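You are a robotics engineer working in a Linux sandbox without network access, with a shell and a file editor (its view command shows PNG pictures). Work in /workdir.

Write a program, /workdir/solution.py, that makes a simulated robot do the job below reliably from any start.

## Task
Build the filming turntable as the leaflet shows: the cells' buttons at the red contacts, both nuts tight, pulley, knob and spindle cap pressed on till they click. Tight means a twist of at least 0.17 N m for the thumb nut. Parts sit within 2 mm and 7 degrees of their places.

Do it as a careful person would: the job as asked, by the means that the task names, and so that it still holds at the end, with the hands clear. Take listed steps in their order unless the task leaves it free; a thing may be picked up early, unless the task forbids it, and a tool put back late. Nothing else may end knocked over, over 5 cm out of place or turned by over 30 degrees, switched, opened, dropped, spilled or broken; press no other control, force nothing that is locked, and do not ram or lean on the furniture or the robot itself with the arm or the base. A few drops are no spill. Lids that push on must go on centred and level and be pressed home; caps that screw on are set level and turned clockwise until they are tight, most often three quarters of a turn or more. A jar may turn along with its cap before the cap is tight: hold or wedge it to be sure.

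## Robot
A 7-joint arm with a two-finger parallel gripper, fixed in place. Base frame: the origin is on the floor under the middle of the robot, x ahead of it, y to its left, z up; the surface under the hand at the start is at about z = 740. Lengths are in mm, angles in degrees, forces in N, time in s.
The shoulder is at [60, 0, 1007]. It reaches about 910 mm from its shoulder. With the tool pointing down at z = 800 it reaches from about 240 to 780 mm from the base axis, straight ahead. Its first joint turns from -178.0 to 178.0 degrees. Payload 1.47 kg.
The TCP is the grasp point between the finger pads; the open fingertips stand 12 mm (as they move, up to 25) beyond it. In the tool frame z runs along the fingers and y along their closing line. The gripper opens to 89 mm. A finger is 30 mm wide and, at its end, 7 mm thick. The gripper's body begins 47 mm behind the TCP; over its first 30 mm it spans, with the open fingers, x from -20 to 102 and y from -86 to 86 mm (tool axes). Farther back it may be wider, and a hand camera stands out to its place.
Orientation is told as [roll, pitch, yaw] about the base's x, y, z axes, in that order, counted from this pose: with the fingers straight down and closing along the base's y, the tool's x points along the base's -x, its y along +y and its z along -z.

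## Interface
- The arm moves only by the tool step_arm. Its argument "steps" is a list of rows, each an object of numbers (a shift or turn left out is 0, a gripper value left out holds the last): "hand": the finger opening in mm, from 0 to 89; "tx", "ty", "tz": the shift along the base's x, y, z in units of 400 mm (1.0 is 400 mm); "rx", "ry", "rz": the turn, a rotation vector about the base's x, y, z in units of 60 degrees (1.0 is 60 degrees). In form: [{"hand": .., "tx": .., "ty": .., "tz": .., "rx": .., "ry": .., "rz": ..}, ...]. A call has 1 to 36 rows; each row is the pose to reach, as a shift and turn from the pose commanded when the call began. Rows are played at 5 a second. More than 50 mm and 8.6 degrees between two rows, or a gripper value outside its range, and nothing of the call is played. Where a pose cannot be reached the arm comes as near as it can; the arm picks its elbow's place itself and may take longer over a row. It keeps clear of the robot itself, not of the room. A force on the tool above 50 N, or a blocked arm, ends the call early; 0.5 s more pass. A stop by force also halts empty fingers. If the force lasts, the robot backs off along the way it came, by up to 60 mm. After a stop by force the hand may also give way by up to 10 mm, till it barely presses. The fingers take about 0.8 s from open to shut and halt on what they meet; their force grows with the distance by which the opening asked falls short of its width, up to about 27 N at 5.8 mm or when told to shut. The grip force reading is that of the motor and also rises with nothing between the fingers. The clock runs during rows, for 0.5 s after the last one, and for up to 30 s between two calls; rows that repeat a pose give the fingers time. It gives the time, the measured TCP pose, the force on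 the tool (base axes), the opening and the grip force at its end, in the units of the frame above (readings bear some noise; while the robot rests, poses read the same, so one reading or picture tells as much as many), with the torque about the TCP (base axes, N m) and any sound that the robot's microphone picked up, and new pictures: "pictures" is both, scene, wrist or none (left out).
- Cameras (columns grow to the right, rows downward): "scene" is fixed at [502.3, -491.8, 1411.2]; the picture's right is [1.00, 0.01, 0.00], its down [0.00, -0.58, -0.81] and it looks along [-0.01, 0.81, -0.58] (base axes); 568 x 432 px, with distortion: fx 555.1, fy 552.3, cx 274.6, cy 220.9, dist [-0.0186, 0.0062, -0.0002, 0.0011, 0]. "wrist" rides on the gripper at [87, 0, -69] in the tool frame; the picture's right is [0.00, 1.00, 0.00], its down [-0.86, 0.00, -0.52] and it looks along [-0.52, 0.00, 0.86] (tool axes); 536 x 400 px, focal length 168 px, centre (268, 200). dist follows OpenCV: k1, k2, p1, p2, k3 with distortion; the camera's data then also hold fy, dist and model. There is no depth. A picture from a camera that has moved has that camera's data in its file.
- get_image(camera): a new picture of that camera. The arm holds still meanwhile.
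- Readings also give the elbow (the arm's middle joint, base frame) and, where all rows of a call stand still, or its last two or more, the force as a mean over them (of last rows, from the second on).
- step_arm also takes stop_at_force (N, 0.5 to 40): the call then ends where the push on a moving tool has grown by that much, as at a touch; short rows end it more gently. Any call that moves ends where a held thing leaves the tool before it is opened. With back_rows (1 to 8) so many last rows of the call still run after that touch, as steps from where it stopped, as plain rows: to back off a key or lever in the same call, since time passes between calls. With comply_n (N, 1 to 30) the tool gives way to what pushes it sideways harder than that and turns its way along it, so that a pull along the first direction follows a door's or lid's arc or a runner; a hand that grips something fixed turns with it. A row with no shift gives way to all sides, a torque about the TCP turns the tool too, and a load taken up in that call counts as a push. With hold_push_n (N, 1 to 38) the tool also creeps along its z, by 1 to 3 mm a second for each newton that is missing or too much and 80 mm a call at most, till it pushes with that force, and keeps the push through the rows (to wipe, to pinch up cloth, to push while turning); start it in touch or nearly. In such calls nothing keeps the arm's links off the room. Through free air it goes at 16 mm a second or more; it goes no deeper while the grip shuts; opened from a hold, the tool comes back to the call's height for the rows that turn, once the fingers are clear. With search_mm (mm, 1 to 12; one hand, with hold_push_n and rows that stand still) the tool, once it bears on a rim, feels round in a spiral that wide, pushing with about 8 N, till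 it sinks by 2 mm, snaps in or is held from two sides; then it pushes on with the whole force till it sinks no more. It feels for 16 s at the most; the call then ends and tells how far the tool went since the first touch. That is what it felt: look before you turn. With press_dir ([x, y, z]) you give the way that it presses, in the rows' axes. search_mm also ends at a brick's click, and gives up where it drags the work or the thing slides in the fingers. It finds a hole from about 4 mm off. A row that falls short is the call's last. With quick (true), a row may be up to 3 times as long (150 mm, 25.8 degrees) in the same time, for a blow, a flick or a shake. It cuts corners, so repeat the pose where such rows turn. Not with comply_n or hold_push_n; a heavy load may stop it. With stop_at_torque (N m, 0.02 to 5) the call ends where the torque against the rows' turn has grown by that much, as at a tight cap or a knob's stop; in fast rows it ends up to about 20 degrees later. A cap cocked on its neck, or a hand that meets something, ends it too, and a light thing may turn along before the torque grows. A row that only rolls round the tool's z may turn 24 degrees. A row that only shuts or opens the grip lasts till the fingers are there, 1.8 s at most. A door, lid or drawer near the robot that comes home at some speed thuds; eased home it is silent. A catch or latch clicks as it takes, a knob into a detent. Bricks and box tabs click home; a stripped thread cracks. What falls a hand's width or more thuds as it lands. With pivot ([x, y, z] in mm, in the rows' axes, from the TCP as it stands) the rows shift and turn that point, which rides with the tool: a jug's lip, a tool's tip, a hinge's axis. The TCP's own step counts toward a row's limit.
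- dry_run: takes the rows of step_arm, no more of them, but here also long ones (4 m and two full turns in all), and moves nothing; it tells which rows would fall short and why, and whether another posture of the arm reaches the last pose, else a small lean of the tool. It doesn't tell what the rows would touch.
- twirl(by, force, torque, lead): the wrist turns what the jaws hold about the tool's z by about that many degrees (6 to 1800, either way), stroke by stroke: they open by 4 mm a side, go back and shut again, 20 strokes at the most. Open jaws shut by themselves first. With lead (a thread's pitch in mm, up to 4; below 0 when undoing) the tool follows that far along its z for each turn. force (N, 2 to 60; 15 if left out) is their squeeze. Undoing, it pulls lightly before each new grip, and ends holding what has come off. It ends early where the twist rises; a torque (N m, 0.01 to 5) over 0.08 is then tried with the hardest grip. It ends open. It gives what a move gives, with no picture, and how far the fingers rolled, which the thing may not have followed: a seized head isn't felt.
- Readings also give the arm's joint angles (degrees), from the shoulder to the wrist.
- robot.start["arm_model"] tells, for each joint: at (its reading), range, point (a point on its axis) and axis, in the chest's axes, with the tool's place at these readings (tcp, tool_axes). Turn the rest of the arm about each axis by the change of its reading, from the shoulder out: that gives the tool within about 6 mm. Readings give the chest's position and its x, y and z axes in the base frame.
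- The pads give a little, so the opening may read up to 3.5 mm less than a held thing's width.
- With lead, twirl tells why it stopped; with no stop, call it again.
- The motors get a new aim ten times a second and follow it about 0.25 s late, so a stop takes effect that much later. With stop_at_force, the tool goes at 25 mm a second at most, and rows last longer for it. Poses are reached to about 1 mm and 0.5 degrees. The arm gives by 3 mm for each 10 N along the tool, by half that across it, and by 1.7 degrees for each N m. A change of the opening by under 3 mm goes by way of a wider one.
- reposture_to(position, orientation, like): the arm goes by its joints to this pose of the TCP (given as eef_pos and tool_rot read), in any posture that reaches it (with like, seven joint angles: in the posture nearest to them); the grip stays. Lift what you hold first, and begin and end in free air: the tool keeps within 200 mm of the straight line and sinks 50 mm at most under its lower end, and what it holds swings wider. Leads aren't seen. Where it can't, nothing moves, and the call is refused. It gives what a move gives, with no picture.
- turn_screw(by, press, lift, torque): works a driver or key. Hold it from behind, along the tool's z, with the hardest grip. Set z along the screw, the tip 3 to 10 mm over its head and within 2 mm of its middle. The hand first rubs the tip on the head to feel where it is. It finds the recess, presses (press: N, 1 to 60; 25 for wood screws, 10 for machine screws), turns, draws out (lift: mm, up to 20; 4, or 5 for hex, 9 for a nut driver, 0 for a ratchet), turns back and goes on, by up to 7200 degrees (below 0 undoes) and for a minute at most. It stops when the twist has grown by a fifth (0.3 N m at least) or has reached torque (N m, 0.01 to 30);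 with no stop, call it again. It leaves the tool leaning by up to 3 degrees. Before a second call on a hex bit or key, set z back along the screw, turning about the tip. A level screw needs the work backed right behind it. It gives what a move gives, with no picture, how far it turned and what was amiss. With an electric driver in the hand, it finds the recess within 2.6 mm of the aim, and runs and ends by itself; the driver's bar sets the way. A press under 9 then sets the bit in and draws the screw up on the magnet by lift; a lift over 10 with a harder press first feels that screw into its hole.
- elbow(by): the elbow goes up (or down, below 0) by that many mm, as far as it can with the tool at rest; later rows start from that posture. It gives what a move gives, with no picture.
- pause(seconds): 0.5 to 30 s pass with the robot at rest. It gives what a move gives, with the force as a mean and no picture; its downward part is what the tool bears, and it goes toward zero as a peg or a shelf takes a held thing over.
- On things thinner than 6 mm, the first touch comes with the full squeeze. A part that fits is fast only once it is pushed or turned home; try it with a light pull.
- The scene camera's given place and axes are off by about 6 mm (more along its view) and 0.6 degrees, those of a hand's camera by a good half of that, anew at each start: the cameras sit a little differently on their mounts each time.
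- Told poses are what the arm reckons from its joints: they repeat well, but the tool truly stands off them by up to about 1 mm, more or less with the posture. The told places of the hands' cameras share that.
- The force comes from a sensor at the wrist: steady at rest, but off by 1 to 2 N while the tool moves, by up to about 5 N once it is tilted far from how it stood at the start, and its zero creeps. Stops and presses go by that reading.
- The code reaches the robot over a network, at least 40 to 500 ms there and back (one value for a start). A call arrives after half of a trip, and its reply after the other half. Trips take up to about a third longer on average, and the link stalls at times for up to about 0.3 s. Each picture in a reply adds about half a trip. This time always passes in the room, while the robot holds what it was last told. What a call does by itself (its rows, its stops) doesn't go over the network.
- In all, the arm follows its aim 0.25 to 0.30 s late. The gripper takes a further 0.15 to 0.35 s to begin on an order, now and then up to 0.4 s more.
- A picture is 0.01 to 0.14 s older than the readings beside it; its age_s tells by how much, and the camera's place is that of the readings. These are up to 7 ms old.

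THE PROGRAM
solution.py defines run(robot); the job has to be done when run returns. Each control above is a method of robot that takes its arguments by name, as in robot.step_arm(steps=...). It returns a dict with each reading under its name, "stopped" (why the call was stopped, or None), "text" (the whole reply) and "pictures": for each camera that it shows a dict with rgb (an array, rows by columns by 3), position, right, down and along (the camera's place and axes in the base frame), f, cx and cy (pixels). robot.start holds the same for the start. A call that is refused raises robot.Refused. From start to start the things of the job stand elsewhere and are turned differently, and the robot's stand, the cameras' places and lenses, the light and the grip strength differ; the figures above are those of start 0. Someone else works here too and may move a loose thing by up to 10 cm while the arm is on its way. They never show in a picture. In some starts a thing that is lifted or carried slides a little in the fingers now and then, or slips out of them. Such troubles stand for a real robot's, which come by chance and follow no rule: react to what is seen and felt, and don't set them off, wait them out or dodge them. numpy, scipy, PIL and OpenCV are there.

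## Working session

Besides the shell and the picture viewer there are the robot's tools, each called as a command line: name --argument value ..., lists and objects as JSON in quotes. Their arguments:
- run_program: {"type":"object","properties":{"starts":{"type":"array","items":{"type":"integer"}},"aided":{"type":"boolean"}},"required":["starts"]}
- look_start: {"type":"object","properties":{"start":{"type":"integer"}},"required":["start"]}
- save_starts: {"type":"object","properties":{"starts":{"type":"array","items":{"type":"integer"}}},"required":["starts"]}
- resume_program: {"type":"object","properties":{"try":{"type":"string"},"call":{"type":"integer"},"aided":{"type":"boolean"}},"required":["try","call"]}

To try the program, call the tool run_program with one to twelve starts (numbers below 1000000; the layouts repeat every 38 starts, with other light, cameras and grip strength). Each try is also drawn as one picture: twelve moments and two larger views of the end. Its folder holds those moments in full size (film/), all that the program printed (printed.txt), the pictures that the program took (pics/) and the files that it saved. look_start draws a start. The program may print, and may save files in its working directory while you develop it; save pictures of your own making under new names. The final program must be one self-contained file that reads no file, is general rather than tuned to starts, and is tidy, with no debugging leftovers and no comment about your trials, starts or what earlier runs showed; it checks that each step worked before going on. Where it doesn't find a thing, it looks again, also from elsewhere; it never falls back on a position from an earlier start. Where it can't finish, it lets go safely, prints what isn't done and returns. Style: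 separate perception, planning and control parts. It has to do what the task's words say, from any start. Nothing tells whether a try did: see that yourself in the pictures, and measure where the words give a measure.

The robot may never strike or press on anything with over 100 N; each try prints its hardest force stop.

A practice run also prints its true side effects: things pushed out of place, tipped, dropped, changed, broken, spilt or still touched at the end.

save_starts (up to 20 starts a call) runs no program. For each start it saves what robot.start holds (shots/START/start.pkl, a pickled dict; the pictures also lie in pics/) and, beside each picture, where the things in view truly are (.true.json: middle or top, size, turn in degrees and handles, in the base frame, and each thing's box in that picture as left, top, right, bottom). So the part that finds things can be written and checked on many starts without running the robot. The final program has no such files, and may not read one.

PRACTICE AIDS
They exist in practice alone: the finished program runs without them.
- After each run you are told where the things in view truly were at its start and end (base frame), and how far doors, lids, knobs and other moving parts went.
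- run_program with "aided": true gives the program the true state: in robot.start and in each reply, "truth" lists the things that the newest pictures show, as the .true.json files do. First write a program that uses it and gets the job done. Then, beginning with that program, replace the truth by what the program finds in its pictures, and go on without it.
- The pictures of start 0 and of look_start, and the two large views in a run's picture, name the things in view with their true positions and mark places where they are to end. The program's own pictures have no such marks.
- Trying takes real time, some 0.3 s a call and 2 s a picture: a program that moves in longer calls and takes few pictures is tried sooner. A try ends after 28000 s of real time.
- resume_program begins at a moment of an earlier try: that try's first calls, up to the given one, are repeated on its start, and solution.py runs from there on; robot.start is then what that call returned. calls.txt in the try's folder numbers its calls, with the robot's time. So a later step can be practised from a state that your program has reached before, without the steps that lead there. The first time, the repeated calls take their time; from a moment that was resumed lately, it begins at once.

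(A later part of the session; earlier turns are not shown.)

```bash
cd /workdir; sed -n 1,360p src/h_job.py
```

```text
# ======================================================================================================================
# The job
# ======================================================================================================================

SEARCH_ORDER = (PLATTER, RISER, DRIVE, COVER, CELL, BOARD, IDLER, KNOB, NUT, BEARING, CAP, PULLEY, MOTOR, BALL)
TABLE_GUESS = 740.0
AWKWARD = 8.5                        # a transfer that costs more is worth a detour
CREEP = 0.5                          # a slowly sinking hand ends this much too far out
NO_LOAD = np.zeros((0, 3))

# Tours of the camera over the table: its height, and its places to the right of the base and beyond it.
TOURS = [(230, [(-330, -190), (-165, -190), (0, -190), (165, -190), (330, -190),
                (400, -10), (230, -10), (60, -10), (-130, -10), (-320, -10)]),
         (185, [(-400, -80), (-400, -250), (-250, -290), (-90, -260), (80, -290), (240, -260), (410, -290), (490, -130),
                (470, 40), (320, -100), (300, 70), (150, -100), (150, 50), (0, -110), (-30, 50), (-170, -110),
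                (-220, 50), (-400, 70)])]


class Bench:
    """What is known of the things on the table, and the looks that keep it up to date."""

    def __init__(self, arm):
        self.arm = arm
        self.table = TABLE_GUESS
        self.base = None
        self.fixtures, self.loose, self.filled = [], [], []
        self.refuted = []            # sightings that a close look or a grip has disproved
        self.upset = set()           # the kinds that may have fallen
        self.ground = NO_LOAD        # points that are known to be on the table
        self.base_views = []         # the latest close views of the base

    def things(self, without=None):
        fitted = [Thing(seat.kind, self.base.pose @ seat.pose) for seat in self.filled]
        return [thing for thing in [self.base] + self.fixtures + fitted + self.loose if thing not in (None, without)]

    def go(self, pose, hand=None, look=False, load=NO_LOAD, extra=()):
        self.arm.raise_elbow()
        width = max(hand or 0, self.arm.width)
        return self.arm.follow(route(self.arm.aim, pose, self.things() + list(extra), self.table, width, load), hand, look)

    def hover(self, pose, least, hand=None, load=NO_LOAD):
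        """Goes above a pose, by that much at least and clear of all things, and returns the view from there."""
        height = safe_height([pose], self.things(), self.table, hand or self.arm.width, load)
        return self.go(within_reach(raised(pose, max(least, height - pose[2, 3]))), hand, True, load)

    def look_at(self, place, height=135.0, extra=()):
        """Two views of a place from above; extra things are kept clear of as well."""
        things = self.things() + list(extra)
        return [self.go(viewpoint(place, things, self.table, self.arm.camera, self.arm.aim, height, side * height / 4),
                        OPEN, True, extra=extra) for side in (-1, 1)]

    def find_base(self):
        for bearing in (40, 0, 75, -35):
            above = pose_of(430, bearing, self.table + 270, 22)
            views = [self.go(above, OPEN, True)]
            chart = Chart(views, self.table, SHOULDER + 580 * direction(bearing), 450)
            tried = [assess(BASE, search(BASE, pose, views, (6, 6, 10, 0, 0, 3)), views) for pose in chart.places(BASE, 3)]
            base = max(tried, key=lambda thing: thing.score)
            if base.score > BASE.least:
                self.base = Thing(BASE, upright(*base.position[:2], self.table, yaw_of(base.pose)))
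                return views[0]
        raise Trouble('the base is not to be seen')

    def find_base_again(self):
        self.find_base()
        for _ in range(2):
            self.base_views = self.look_at(self.base.position + Z * 30)
            self.refit_base(self.base_views)

    def set_up(self):
        """Finds the base, feels its height and calibrates the camera on it."""
        self.arm.mount[:] = np.eye(4)
        overview = self.find_base()
        distance, bearing = stance(self.base.pose)[:2]
        views = [self.go(pose_of(distance - 75, bearing, self.table + 95, twist=twist), OPEN, True)
                 for twist in (-140, -70, 0, 70, 140)]
        views += [self.go(within_reach(pose_of(distance - 50, bearing + np.degrees(aside / distance), self.table + 130, 20)),
                          OPEN, True) for aside in (150, -150)]
        self.base = calibrate(self.base.pose, views + [overview])
        if min(assess(BASE, self.base.pose, [view]).score for view in views) < 0.25:
            raise Trouble('the views of the base do not agree')
        spot = stance(self.base.pose @ shift(25, -45))
        lean = max(0.0, (spot[0] - 690) / 4)
        pads = shift(-15 * np.sign(lean), 0, fingertip(4))
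        above = pose_of(*spot[:2], self.table + PLATE + 12, lean) @ inverse(pads)
        self.go(above, 4)
        if not self.arm.feel(raised(above, -30), 4, 1.0):
            raise Trouble('the base is not felt where it is seen')
        self.table = self.base.pose[2, 3] = (self.arm.pose @ pads)[2, 3] - PLATE
        self.base, self.base_views = calibrate(self.base.pose, views + [overview]), views[1:4:2]
        log('table', self.table, 'base', self.base.position, yaw_of(self.base.pose), self.base.score, 'mount', self.arm.mount[:3, 3], [round(assess(BASE, self.base.pose, [v]).score, 2) for v in views])  #DEV

    def tour(self, height, stations):
        bearing = azimuth(self.base.position)
        views = []
        for along, across in stations:
            eye = self.base.position + direction(bearing - 90) * along + direction(bearing) * across
            pose = pose_of(max(norm((eye - SHOULDER)[:2]) - 50, 280), azimuth(eye), self.table + height - 97, 25)
            pose[2, 3] = max(pose[2, 3], safe_height([pose], self.things(), self.table, OPEN, NO_LOAD))
            views.append(self.go(within_reach(pose), OPEN, True))
        return views

    def survey(self, tour=TOURS[0]):
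        """Looks over the whole table, drops the things that are gone and adds those that were not known."""
        views = self.tour(*tour)
        chart = Chart(views, self.table, self.base.position, 600)
        if not any(thing.kind is LEAFLET for thing in self.fixtures):
            self.fixtures += [thing for thing in [discover_leaflet(chart, self.base)] if thing and thing.score > LEAFLET.least]
        for kind in (TRAY,) + BYSTANDERS:
            if not any(thing.kind is kind for thing in self.fixtures):
                self.fixtures += discover(chart, kind, 1, self.things())
        log('  fixtures', [(t.kind.name, t.position, round(t.score, 2)) for t in self.fixtures])  #DEV
        for thing in list(self.loose):
            near = nearest(views, thing.pose)
            if len(near) > 1 and self.locate(thing, near).score < thing.kind.least / 2:
                log('  gone', thing.kind.name)  #DEV
                self.loose.remove(thing)
        self.look_for_missing(chart)
        sure = [thing for thing in self.things() if thing.kind in (BASE, TRAY) or thing.score > 0.6]
        self.ground = np.concatenate([self.ground] + [apply(thing.pose, thing.kind.edges[::20, 0]) for thing in sure])
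        return chart

    def locate(self, thing, views, doubt=4.0):
        return locate(thing.kind, thing.pose, views, self.things(thing), self.table, doubt, thing.kind in self.upset)

    def missing(self, kind):
        return KIT[kind] - sum(thing.kind is kind for thing in self.things())

    def look_for_missing(self, chart, kinds=SEARCH_ORDER, **options):
        for kind in kinds:
            if self.missing(kind) > 0:
                found = discover(chart, kind, self.missing(kind), self.things(), self.refuted, kind in self.upset, **options)
                self.loose += found
                log('  found', kind.name, self.missing(kind), [(t.position, round(t.score, 2), round(tilt_of(t.pose))) for t in found])  #DEV

    def look_round(self, kind, places):
        """Looks for a thing that was moved or has fallen near one of these places."""
        for place in places:
            if self.missing(kind) > 0:
                place = np.append(place[:2], self.table)
                chart = Chart(self.look_at(place, 190.0), self.table, place, 180)
                self.look_for_missing(chart, [kind], extra_rests=(9.0,))

    def inspect(self, target):
        """Takes two close looks at a loose thing and brings it and its neighbours up to date."""
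        place = apply(target.pose, Z * target.kind.height / 2)
        self.loose.remove(target)
        self.refuted.append(target)
        views = self.look_at(place, extra=[target])
        self.loose.append(self.refuted.pop())
        for thing in list(self.loose):
            if thing is target or (apart(thing.pose, target.pose) < 50 + target.kind.radius + thing.kind.radius
                                   and len(nearest(views, thing.pose)) == 2):
                seen = self.locate(thing, views, 6.0)
                log('  seen', thing.kind.name, seen.position, seen.position - thing.position, round(seen.score, 2), round(tilt_of(seen.pose)))  #DEV
                if seen.score > 0.8 * thing.kind.least:
                    thing.pose, thing.score = seen.pose, seen.score
                elif thing.score > 0.55 and rate(thing.kind, seen.pose[None], views)[0][0] > 0.65:
                    thing.pose = seen.pose           # its outline is there, and a glare hides its colour
                elif thing is target:
                    self.loose.remove(thing)
                    self.refuted.append(thing)
        self.look_for_missing(Chart(views, self.table, place, 130))
        return views

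    def covering_base(self, extra):
        return solids_of([thing for thing in self.things() if thing.kind in KIT] + list(extra), self.base.pose, 150)

    def shows_base(self, view, extra=()):
        """Whether a view shows the base about where it was."""
        others = self.covering_base(extra)
        pose = search(BASE, self.base.pose, [view], (3, 3, 0, 0, 0, 1.5), others, 3, 80)
        log('  shows base', np.ravel(rate(BASE, pose[None], [view], others)), pose[:3, 3] - self.base.position)  #DEV
        return rate(BASE, pose[None], [view], others)[0][0] > 0.33

    def refit_base(self, views, extra=()):
        """Follows the base, which slides a little under the work."""
        others = self.covering_base(extra)
        pose = search(BASE, self.base.pose, views, (4, 4, 0, 0, 0, 2), others, 4, 120)
        pose = fit(BASE, pose, views, (2, 2, 2, 0, 0, 1), others)
        log('  base', pose[:3, 3] - self.base.position, round(wrap(yaw_of(pose) - yaw_of(self.base.pose)), 2), np.array([assess(BASE, pose, [v], others).score for v in views]))  #DEV
        self.base.pose = upright(*pose[:2, 3], self.table, yaw_of(pose))

    def examine(self, seat, height):
        """Looks at a seat; returns the part as seen there and how far it is from home."""
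        kind = seat.kind
        part = Thing(kind, self.base.pose @ seat.pose)
        views = self.base_views = self.look_at(apply(part.pose, Z * kind.height / 2), height, [part])
        self.refit_base(views, [part])
        home = self.base.pose @ seat.pose
        others = solids_of(self.things(), home, 80)
        yaw = 3.0 * bool(kind.symmetry)
        pose = search(kind, home, views, (3, 3, 5, 0, 0, yaw), others, 5, 200)
        seen = assess(kind, fit(kind, pose, views, (2, 2, 2, 0, 0, yaw), others), views, others)
        nominal = assess(kind, home, views, others)
        log('  examined', apply(inverse(home), seen.position), round(yaw_of(inverse(home) @ seen.pose), 1), 'score', round(seen.score, 2), 'nominal', round(nominal.score, 2))  #DEV
        truth_of(self.arm, kind.name, home @ shift(z=kind.height / 2))  #DEV
        if nominal.score > 0.85 * seen.score:
            return Thing(kind, home, max(seen.score, nominal.score)), 0.0
        return seen, norm(np.maximum(seen.position - home[:3, 3], (-np.inf, -np.inf, 0)))


class Builder:
    """Takes the parts to their seats, checks each and puts right what went wrong."""

    def __init__(self, robot):
        self.arm = Arm(robot)
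        self.bench = Bench(self.arm)
        self.load = None             # the thing in the hand, with its pose in the tool frame
        self.gripped = None          # that pose, the opening and the view when the fingers had just shut
        self.drawn = False           # whether the cover has been drawn in
        self.astray = None           # the kind of a part that is not accounted for, and where it was last
        self.seat = None             # the seat that is being filled

    # Finding

    def fetch(self, seat):
        """A loose thing for a seat that a close look confirms, and the views of it."""
        bench, kind = self.bench, seat.kind
        hunts = self.hunts(kind)
        for _ in range(16):
            known = [thing for thing in bench.loose if thing.kind is kind]
            if not known:
                if not next(hunts, False):
                    break
                continue
            thing = max(known, key=lambda each: (apart(each.pose, bench.base.pose @ seat.pose) < 15, each.score))
            views = bench.inspect(thing)
            if thing in bench.loose:
                return thing, views
            log('  not there', thing.position)  #DEV
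            if thing.score > thing.kind.least:
                bench.look_round(kind, [thing.position])
        raise Trouble(f'the {kind.name} is not to be found')

    def hunts(self, kind):
        """Ever wider looks for a kind; yields after each."""
        bench = self.bench
        for thing in [thing for thing in bench.loose if tilt_of(thing.pose) > ASLANT and thing.kind.radius > 20]:
            place = thing.position
            self.move_aside(thing)
            bench.look_round(kind, [place])
            yield True
        for tour in TOURS[::-1]:
            chart = bench.survey(tour)
            yield True
            bench.upset.add(kind)
            for _ in range(3):
                bench.look_for_missing(chart, [kind], lenience=0.5, extra_rests=(9.0,))
                yield True
            bench.refuted.clear()

    # Taking and carrying

    def load_points(self):
        return apply(self.load.pose, self.load.kind.edges[::5, 0])

    def holding(self):
        return self.load is not None and self.arm.width > self.gripped[1] - 3 and self.arm.squeeze > 2

    def check_load(self):
        if not self.holding():
            raise Trouble(f'the {self.load.kind.name} has left the fingers')

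    def take_hold(self, thing, plan, views):
        arm, bench, kind = self.arm, self.bench, thing.kind
        view = bench.hover(thing.pose @ plan.tool, 28, min(plan.width + PICK_SPARE + 14, OPEN))
        others = solids_of(bench.things(thing), thing.pose, 80)
        before = rate(kind, thing.pose[None], views, others)[0][0]
        thing.pose = fit(kind, thing.pose, views + [view], (1, 1, 0, 0, 0, 1 * bool(kind.symmetry)), others, (1.5, 1.2))
        now = rate(kind, search(kind, thing.pose, [view], (1.5, 1.5, 0, 0, 0, 0), others, 2, 40)[None], [view], others)[0][0]
        log('  last look', round(before, 2), round(now, 2))  #DEV
        truth_of(arm, kind.name, thing.pose @ shift(z=kind.height / 2))  #DEV
        if now < min(0.2, before / 3) and len(view.outline(kind, thing.pose, others)[0]) > 10:
            raise Trouble(f'the {kind.name} is no longer where it was')
        take = thing.pose @ plan.tool
        arm.follow(line(arm.aim, within_reach(raised(take, arm.aim[2, 3] - take[2, 3])), 10.0), plan.width + PICK_SPARE)
        if arm.feel(take, 4, 2.5) and arm.pose[2, 3] > take[2, 3] + 2:
            for other in bench.loose:
                other.berth += 2.0 * (other is not thing and apart(other.pose, take) < other.kind.radius + plan.width / 2 + 30)
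            raise Trouble(f'the fingers met something above the {kind.name}')
        arm.grip(0, pictures='wrist')
        error = (inverse(arm.pose) @ thing.pose)[:3, 3] - inverse(plan.tool)[:3, 3]
        log('  gripped', error, 'width', arm.width, plan.width)  #DEV
        bench.loose.remove(thing)
        self.astray = kind, thing.position
        widths = [hold.width for hold in HOLDS[kind]] if tilt_of(thing.pose) > FALLEN else [plan.width]
        if not any(-2.2 < arm.width - width < 1.1 for width in widths):
            arm.grip(plan.width + PICK_SPARE)
            raise Trouble(f'the fingers did not close on the {kind.name} as they should')
        self.load = Thing(kind, shift(*error * (1, 0, 1)) @ inverse(plan.tool))
        self.gripped = self.load.pose, arm.width, arm.view()

    def pick(self, thing, plan, views):
        self.take_hold(thing, plan, views)
        self.arm.rise(20)
        self.check_load()

    def carry(self, goal, least):
        """Brings the load above its goal and looks how it now lies in the fingers; returns the view."""
        view = self.bench.hover(goal @ inverse(self.load.pose), least, None, self.load_points())
        self.check_load()
        held, _, before = self.gripped
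        self.load.pose = slide_between(self.load.kind, held, before, view) @ held
        truth_of(self.arm, self.load.kind.name, self.arm.pose @ held @ shift(z=self.load.kind.height / 2))  #DEV
        return view

    def release(self):
        self.check_load()
        self.arm.grip(self.gripped[1] + RELEASE_SPARE + 0.5)
        self.astray, self.load = (self.load.kind, self.arm.pose[:3, 3]), None
        self.arm.rise(35)

    def put_down(self, goal):
        """Sets the load on the table."""
        kind = self.load.kind
        self.carry(goal, 20)
        tool = goal @ inverse(self.load.pose)
        if not self.arm.feel(raised(tool, 10), 4, 4.0):
            self.arm.feel(raised(tool, -10), 3, 1.0)
        self.release()
        middle = np.append(apply(goal, Z * kind.height / 2)[:2], self.bench.table)
        lying = kind in TUMBLING and tilt_of(goal) > FALLEN
        self.bench.loose.append(Thing(kind, laid(kind, goal, middle) if lying else upright(*middle, yaw_of(goal)), 1.0))
        self.astray = None

    def spots_for(self, kind, near):
        bench = self.bench
        return free_spots(kind, bench.things(), bench.ground, bench.table, near)[:60:12]

    def stage(self, thing, views, spots):
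        """Sets a thing down on one of the spots, if there is a way to; says whether it did."""
        plans = []
        for spot in spots * (not self.burdens(thing)):
            if all(plan.cost > 15 for plan, _ in plans):
                plan = plan_transfer(thing, spot, self.bench.things(thing), self.bench.table, False)
                plans += [(plan, spot)] * bool(plan)
        if plans:
            plan, spot = min(plans, key=lambda each: each[0].cost)
            log('  stage', plan.cost, stance(thing.pose @ plan.tool), spot[:3, 3], inverse(plan.tool)[:3, 3], plan.width, 'tilt', tilt_of(thing.pose), tilt_of(spot @ plan.turn), stance(spot @ plan.turn @ plan.tool))  #DEV
            self.pick(thing, plan, views)
            self.put_down(spot @ plan.turn)
        return bool(plans)

    def move_aside(self, thing, depth=2):
        """Puts a thing level on a free spot in easy reach, after clearing away what hinders that."""
        bench = self.bench
        log('  move aside', thing.kind.name)  #DEV
        for _ in range(3):
            views = bench.inspect(thing)
            spots = self.spots_for(thing.kind, thing.position)
            if thing not in bench.loose or self.stage(thing, views, spots):
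                return
            hindrance = self.hindrance(thing, spots[0], False) if spots and depth else None
            if not hindrance:
                break
            self.move_aside(hindrance, depth - 1)
        if thing.score < 0.45:
```

```bash
cd /workdir; sed -n 360,704p src/h_job.py
```

```text
        if thing.score < 0.45:
            bench.loose.remove(thing)
            bench.refuted.append(thing)
        raise Trouble(f'the {thing.kind.name} cannot be taken where it lies')

    def better_staged(self, thing, goal, cost):
        """The free spots from which a thing would be much easier to fit than at that cost."""
        others = self.bench.things(thing)
        spots = self.spots_for(thing.kind, thing.position)[:3] if cost > AWKWARD and thing.kind is not CELL else []
        plans = [plan_transfer(Thing(thing.kind, spot), goal, others, self.bench.table) for spot in spots]
        return [spot for spot, plan in zip(spots, plans) if plan and plan.cost < cost - 4]

    def burdens(self, thing):
        """The loose things that lie on a thing."""
        relief = Relief([thing], 0.0, thing.position, 160.0)
        return [other for other in self.bench.loose if other is not thing and other.position[2] > thing.position[2] + 2
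                and relief.gap(other.pose[None], other.kind.edges[:, 0], 0.0)[0] < 8]

    def hindrance(self, thing, goal, exact):
        """The loose thing that has to go first for a thing to be taken to a goal, or None if that would not help."""
        bench = self.bench
        burdens = self.burdens(thing)
        if burdens:
            return burdens[0]
        near = sorted((other for other in bench.loose if other is not thing),
                      key=lambda other: min(apart(other.pose, thing.pose), apart(other.pose, goal)) - other.kind.radius)[:4]
        for gone in [[other] for other in near] + [near]:
            if plan_transfer(thing, goal, [other for other in bench.things(thing) if other not in gone], bench.table, exact):
                return gone[0]
        return None

    def draw_in(self, cover, goal):
        """Slides the cover along the tray's rails toward the robot, till it can be gripped."""
        arm, bench = self.arm, self.bench
        hook = plan_hook(cover, bench.things(cover), bench.table)
        if not hook:
            raise Trouble('the cover is out of reach')
        tool, way = hook
        fixed = [thing for thing in bench.things() if thing not in bench.loose]
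        plans = {by: plan_transfer(Thing(COVER, moved(cover.pose, way * by)), goal, fixed, bench.table) for by in range(16, 65, 8)}
        by = min(plans, key=lambda each: plans[each].cost if plans[each] else 100 - each / 10)
        log('  draw', {k: p and round(p.cost, 1) for k, p in plans.items()})  #DEV
        swept = Relief([Thing(COVER, moved(cover.pose, way * step)) for step in (0, by / 2, by + 5)], 0.0, cover.position)
        for other in bench.loose:
            tall = other.kind.edges[apply(other.pose, other.kind.edges[:, 0])[:, 2] > cover.position[2] - 0.5, 0]
            if other is not cover and len(tall) and swept.gap(other.pose[None], tall, 3.0)[0] < 50:
                return self.move_aside(other)
        bench.hover(tool, 25, HOOK_WIDTH)
        if arm.feel(tool, 4, 2.0):
            raise Trouble('the fingers met something behind the cover')
        blocked = arm.feel(moved(tool, way * (by + 4)), 7, 2.5)
        drawn = (arm.pose[:3, 3] - tool[:3, 3]) @ way - 4
        arm.follow([moved(arm.aim, -3 * way)])
        arm.rise(30)
        cover.pose, self.drawn = moved(cover.pose, way * max(drawn, 0)), drawn > by / 2
        if blocked:
            raise Trouble('the cover caught on something')

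    # Fitting

    def insert(self, seat, goal):
        """Lowers the load onto its seat; `goal` is the tool's pose when it is home."""
        arm, kind = self.arm, seat.kind
        stop = {NUT: NUT_TRAVEL, BALL: BALL_FALL}.get(kind, 0.0)
        goal = moved(goal, -CREEP * direction(azimuth(goal[:3, 3])))
        end = raised(goal, stop if kind is BALL else -7)

        def height():
            return arm.pose[2, 3] - goal[2, 3]

        def home(tolerance):
            log('  depth', self.bench.base.pose[:3, :3].T @ (arm.pose[:3, 3] - goal[:3, 3]), arm.sounds)  #DEV
            self.check_load()
            if kind in SNAPPING:
                return arm.sounds[-1:] in (['snap'], ['click'])
            sunk = min(first_touch, seat.entry + 1) - height()
            return height() < stop + tolerance or sunk > 0.75 * (seat.entry - stop) > 0

        arm.sounds.clear()
        if arm.feel(raised(goal, seat.entry + 5), 5, 4.0) and height() > seat.entry + 12:
            raise Trouble(f'the {kind.name} met something above its seat')
        arm.feel(end, 5, 1.2)
        first_touch = height()
        for peck in PECKS.get(kind, []):
            if height() > 0.65 * seat.entry:
                log('  peck', peck, height())  #DEV
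                aside = self.bench.base.pose[:3, :3] @ peck
                arm.follow([raised(arm.aim, 2), moved(raised(goal, seat.entry + 2), aside)])
                arm.feel(moved(end, aside), 5, 1.2)
        for search in [(11, 3), (16, 5)] * (kind is not BOARD) + [None]:
            if kind in SNAPPING and not home(0) and height() < seat.entry - 3:
                arm.feel(raised(arm.aim, -7 - max(height(), 0)), 13, 1.0)
            if home((0.9 if kind is NUT else 2.2) + 0.7 * (search != (11, 3))):
                break
            if not search or apart(arm.pose, goal) > 5:
                raise Trouble(f'the {kind.name} does not go home')
            arm.search(*search)
        if kind in SNAPPING:
            arm.feel(raised(arm.aim, -5), 6, 0.8)
            home(0)  #DEV

    def screw(self, travel=NUT_TRAVEL):
        """Turns the nut down by about that much, stroke by stroke with a light grip, then tightens it with a hard one."""
        arm, bench = self.arm, self.bench
        start, axis = arm.pose, (arm.pose @ self.load.pose)[:3, 3]
        soft, wide = self.gripped[1] - 2.5, self.gripped[1] + RELEASE_SPARE + 0.5
        first, last = plan_stroke(raised(start, -travel), axis, 25, bench.things(), bench.table)
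        pace = 20.0 if lean_of(start) < 3 else 8.0
        log('  strokes', first, last, pace)  #DEV
        total = angle = 0.0

        def reading(near):
            return near + wrap(yaw_of(screwed(start, axis, near)) - yaw_of(arm.pose))

        def stroke(to, step):
            sunk = min(travel, NUT_LEAD * total / 360) + 0.8
            return [raised(screwed(start, axis, each), -sunk)
                    for each in np.linspace(angle, to, 2 + int(abs(to - angle) / step))[1:]]

        def regrip(at, hand):
            back = stroke(at, pace)
            arm.play([arm.aim] + back + back[-1:] * 3, [wide] * (len(back) + 3) + [hand], quick=True)
            return reading(at)

        def turn_to(to, step, torque):
            arm.play(stroke(to, step), stop_at_torque=torque, quick=step > 8)
            self.check_load()
            reached = reading((angle + to) / 2)
            log('  stroke', total, angle, reached, arm.torque[2], arm.force, (arm.stopped or '')[:40])  #DEV
            return total + reached - angle, reached

        def caught():
            """Whether the thread holds against a light pull."""
            at = arm.aim
            arm.play([raised(at, 3.5)] * 3)
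            pull = -arm.force[2]
            log('  pull', arm.force, arm.pose[2, 3] - at[2, 3])  #DEV
            arm.play([at] * 2)
            return pull > 3

        turns, tight = travel / NUT_LEAD, False
        while not tight and total < 360 * (turns + 3):
            late, fresh = total > 360 * (turns - 1.5), total == 0
            total, angle = turn_to(last, min(pace, 12.0) if late else pace, 0.12)
            resisting = arm.stopped
            if fresh and not caught():
                raise Trouble('the thumb nut does not take its thread')
            if resisting:
                for torque in (0.33, 0.28, 0.2):
                    angle = regrip(min(angle, last - 52), 0)
                    total, angle = turn_to(angle + 52, 1.5, torque)
                tight = bool(arm.stopped)
            if not tight:
                angle = regrip(first, 0 if late else soft)
        if not tight:
            if not arm.feel(raised(arm.aim, 5), 5, 1.0):
                raise Trouble('the thumb nut does not take its thread')
            arm.follow([raised(arm.aim, -1)])
            print('A thumb nut is on its thread, but it was not felt to be tight.')
            log('!! not felt tight')  #DEV
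        if total < 360 * (turns - 2.5):
            log('!! tight early', total)  #DEV
            print('A thumb nut got tight sooner than expected.')

    def verify(self, seat, fast):
        """Looks whether a part is in its seat. If it is not, it counts as loose again, unless it was felt to be fast."""
        bench, kind = self.bench, seat.kind
        for height in (135.0, 160.0):
            seen, off = bench.examine(seat, height)
            if seen.score > 0.6 * kind.least and off < 2.0:
                return
        if seen.score > kind.least and off > 2.5 and not fast:
            bench.loose.append(seen)
            bench.upset.add(kind)
            self.astray = None
            self.move_aside(seen)
            raise Trouble(f'the {kind.name} was not seated')
        known = list(bench.loose)
        bench.look_round(kind, [seen.position])
        for thing in [thing for thing in bench.loose if thing not in known]:
            if apart(thing.pose, bench.base.pose @ seat.pose) < 4:
                bench.loose.remove(thing)
            elif kind is not BALL or apart(thing.pose, seen.pose) < 60:
                raise Trouble(f'the {kind.name} lies beside its seat')

    def make_way(self, thing, views, goal):
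        """The plan for taking a thing to its goal; or None, after a move that makes that easier."""
        bench, askew = self.bench, tilt_of(thing.pose) > ASLANT
        plan = None if askew or self.burdens(thing) else plan_transfer(thing, goal, bench.things(thing), bench.table)
        on_rails = thing.kind is COVER and thing.position[2] > bench.table + 12 and not (askew or self.drawn)
        if not plan or on_rails and plan.cost > AWKWARD:
            hindrance = None if plan or askew else self.hindrance(thing, goal, True)
            if on_rails and not hindrance:
                self.draw_in(thing, goal)
            else:
                self.move_aside(hindrance or thing)
            return None
        return None if self.stage(thing, views, self.better_staged(thing, goal, plan.cost)) else plan

    def bring(self, thing, views, plan, seat):
        """Takes a thing to its seat and drives it home."""
        arm, bench, kind = self.arm, self.bench, seat.kind
        self.pick(thing, plan, views)
        view = self.carry(bench.base.pose @ seat.pose @ plan.turn, seat.entry + 14)
        held = [Thing(kind, arm.pose @ self.load.pose)]
        if not bench.shows_base(view, held):
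            higher = arm.follow(line(arm.aim, within_reach(raised(arm.aim, 60)), 15.0), look=True)
            if not bench.shows_base(higher, [Thing(kind, arm.pose @ self.load.pose)]):
                raise Trouble('the base is not where it was')
            view = self.carry(bench.base.pose @ seat.pose @ plan.turn, seat.entry + 14)
        if kind is MOTOR:
            log('  squared', yaw_of(inverse(arm.pose @ self.load.pose) @ squared(arm.pose @ self.load.pose, view)))  #DEV
            self.load.pose = inverse(arm.pose) @ squared(arm.pose @ self.load.pose, view)
        bench.refit_base(bench.base_views + [view], held)
        self.insert(seat, bench.base.pose @ seat.pose @ plan.turn @ inverse(self.load.pose))
        if kind is NUT:
            self.screw()
        self.release()

    def finish_in_place(self, thing, views, seat):
        """Screws or presses home, if it needs that, a thing that already sits on its seat."""
        arm, bench, kind = self.arm, self.bench, seat.kind
        if kind is not NUT and kind not in SNAPPING:
            return bench.loose.remove(thing)
        home = bench.base.pose @ seat.pose
        height = np.clip(thing.position[2] - home[2, 3], 0, NUT_TRAVEL if kind is NUT else seat.entry)
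        plan = plan_transfer(thing, home, bench.things(thing), bench.table)
        if not plan:
            raise Trouble(f'the {kind.name} cannot be gripped on its seat')
        plan.tool = inverse(thing.pose) @ moved(home @ plan.turn @ plan.tool, thing.position - home[:3, 3])
        self.take_hold(thing, plan, views)
        if kind is NUT:
            self.screw(height)
        else:
            arm.feel(raised(arm.aim, -7 - height), 14, 1.0)
        self.release()

    def install(self, seat):
        """One attempt to fill a seat; says whether it did, or only made way for that."""
        bench, kind = self.bench, seat.kind
        thing, views = self.fetch(seat)
        goal = bench.base.pose @ raised(seat.pose, BALL_FALL * (kind is BALL))
        in_place = apart(thing.pose, goal) < 2.5 and tilt_of(thing.pose) < ASLANT
        if in_place:
            log('!! in place', thing.position - goal[:3, 3])  #DEV
            self.finish_in_place(thing, views, seat)
        else:
            plan = self.make_way(thing, views, goal)
            if not plan:
                return False
            log('  plan', plan.cost, stance(thing.pose @ plan.tool), stance(goal @ plan.turn @ plan.tool), inverse(plan.tool)[:3, 3], plan.width)  #DEV
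            self.bring(thing, views, plan, seat)
        self.verify(seat, kind is NUT or kind in SNAPPING and not in_place)
        bench.filled.append(seat)
        self.astray = None
        return True

    # Putting right

    def free_hand(self):
        """Backs off and sets down what the hand still holds."""
        arm, bench = self.arm, self.bench
        if self.load and not self.holding():
            arm.grip(self.gripped[1] + RELEASE_SPARE)
            self.load = None
        if arm.feel(within_reach(raised(arm.aim, 30)), 15, 4.0) and self.load:
            self.release()
        if self.load:
            spots = self.spots_for(self.load.kind, arm.pose[:3, 3])
            goal = plan_put(self.load, self.gripped[1], spots, bench.things(), bench.table)
            if goal is None:
                raise Trouble(f'there is no room to set the {self.load.kind.name} down')
            self.put_down(goal)

    def recover(self, thoroughly):
        """Frees the hand after a mishap and looks for what it lost."""
        bench, here = self.bench, self.arm.pose[:3, 3]
        self.free_hand()
        if self.astray:
            (kind, there), self.astray = self.astray, None
            bench.refuted.clear()
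            bench.upset.add(kind)
            bench.look_round(kind, np.linspace(here, there, 1 + int(norm((there - here)[:2]) / 110 + 0.5)))
            if kind is self.seat.kind and bench.missing(kind) > 0 and apart(shift(*here), bench.base.pose @ self.seat.pose) < 60:
                seen, _ = bench.examine(self.seat, 135.0)
                bench.loose += [seen] * bool(seen.score > kind.least + 0.1)
            log('  LOST', kind.name, 'from', there, 'at', here, 'call', self.arm.calls, [(t['centre'], t['tilt']) for t in self.arm.truth if kind.name.split()[-1] in t['name']])  #DEV
        if len(bench.ground):
            if not bench.shows_base(bench.look_at(bench.base.position + Z * 30, 170.0)[0]):
                bench.find_base_again()
            if thoroughly:
                bench.survey()

    def persist(self, step, *arguments):
        """Tries a step till it says that it is done."""
        mishaps, pending = 0, False
        for _ in range(16):
            try:
                if pending:
                    self.recover(mishaps == 3)
                    pending = False
                if step(*arguments) is not False:
                    return
            except Trouble as trouble:
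                print('Trying again:', trouble)
                log('!! trouble', trouble, 'call', self.arm.calls)  #DEV
                mishaps, pending = mishaps + 1, True
                if mishaps > 5:
                    break
        raise Trouble('the attempts are used up')

    def build(self):
        self.persist(self.arm.unwind)
        self.persist(self.bench.set_up)
        self.persist(self.bench.survey)
        self.assemble()

    def assemble(self):
        bench = self.bench
        for step in STEPS:
            for seat in sorted(step, key=lambda each: -stance(bench.base.pose @ each.pose)[0]):
                if seat not in bench.filled:
                    log('==', seat.kind.name, self.arm.reply['time'], 'call', self.arm.calls)  #DEV
                    dump(self)  #DEV
                    self.seat = seat
                    self.persist(self.install, seat)

    def withdraw(self):
        """Leaves the hand empty and well above the table."""
        try:
            self.free_hand()
            self.arm.rise(50)
        except Trouble as trouble:
            print('Could not withdraw as planned:', trouble)


def run(robot):
    builder = Builder(robot)
    try:
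        builder.build()
        print('The turntable is built.')
    except Trouble as trouble:
        left = [seat.kind.name for seat in SEATS if seat not in builder.bench.filled]
        print(f'Stopped, as {trouble}. Not fitted:', ', '.join(left))
    builder.withdraw()
```

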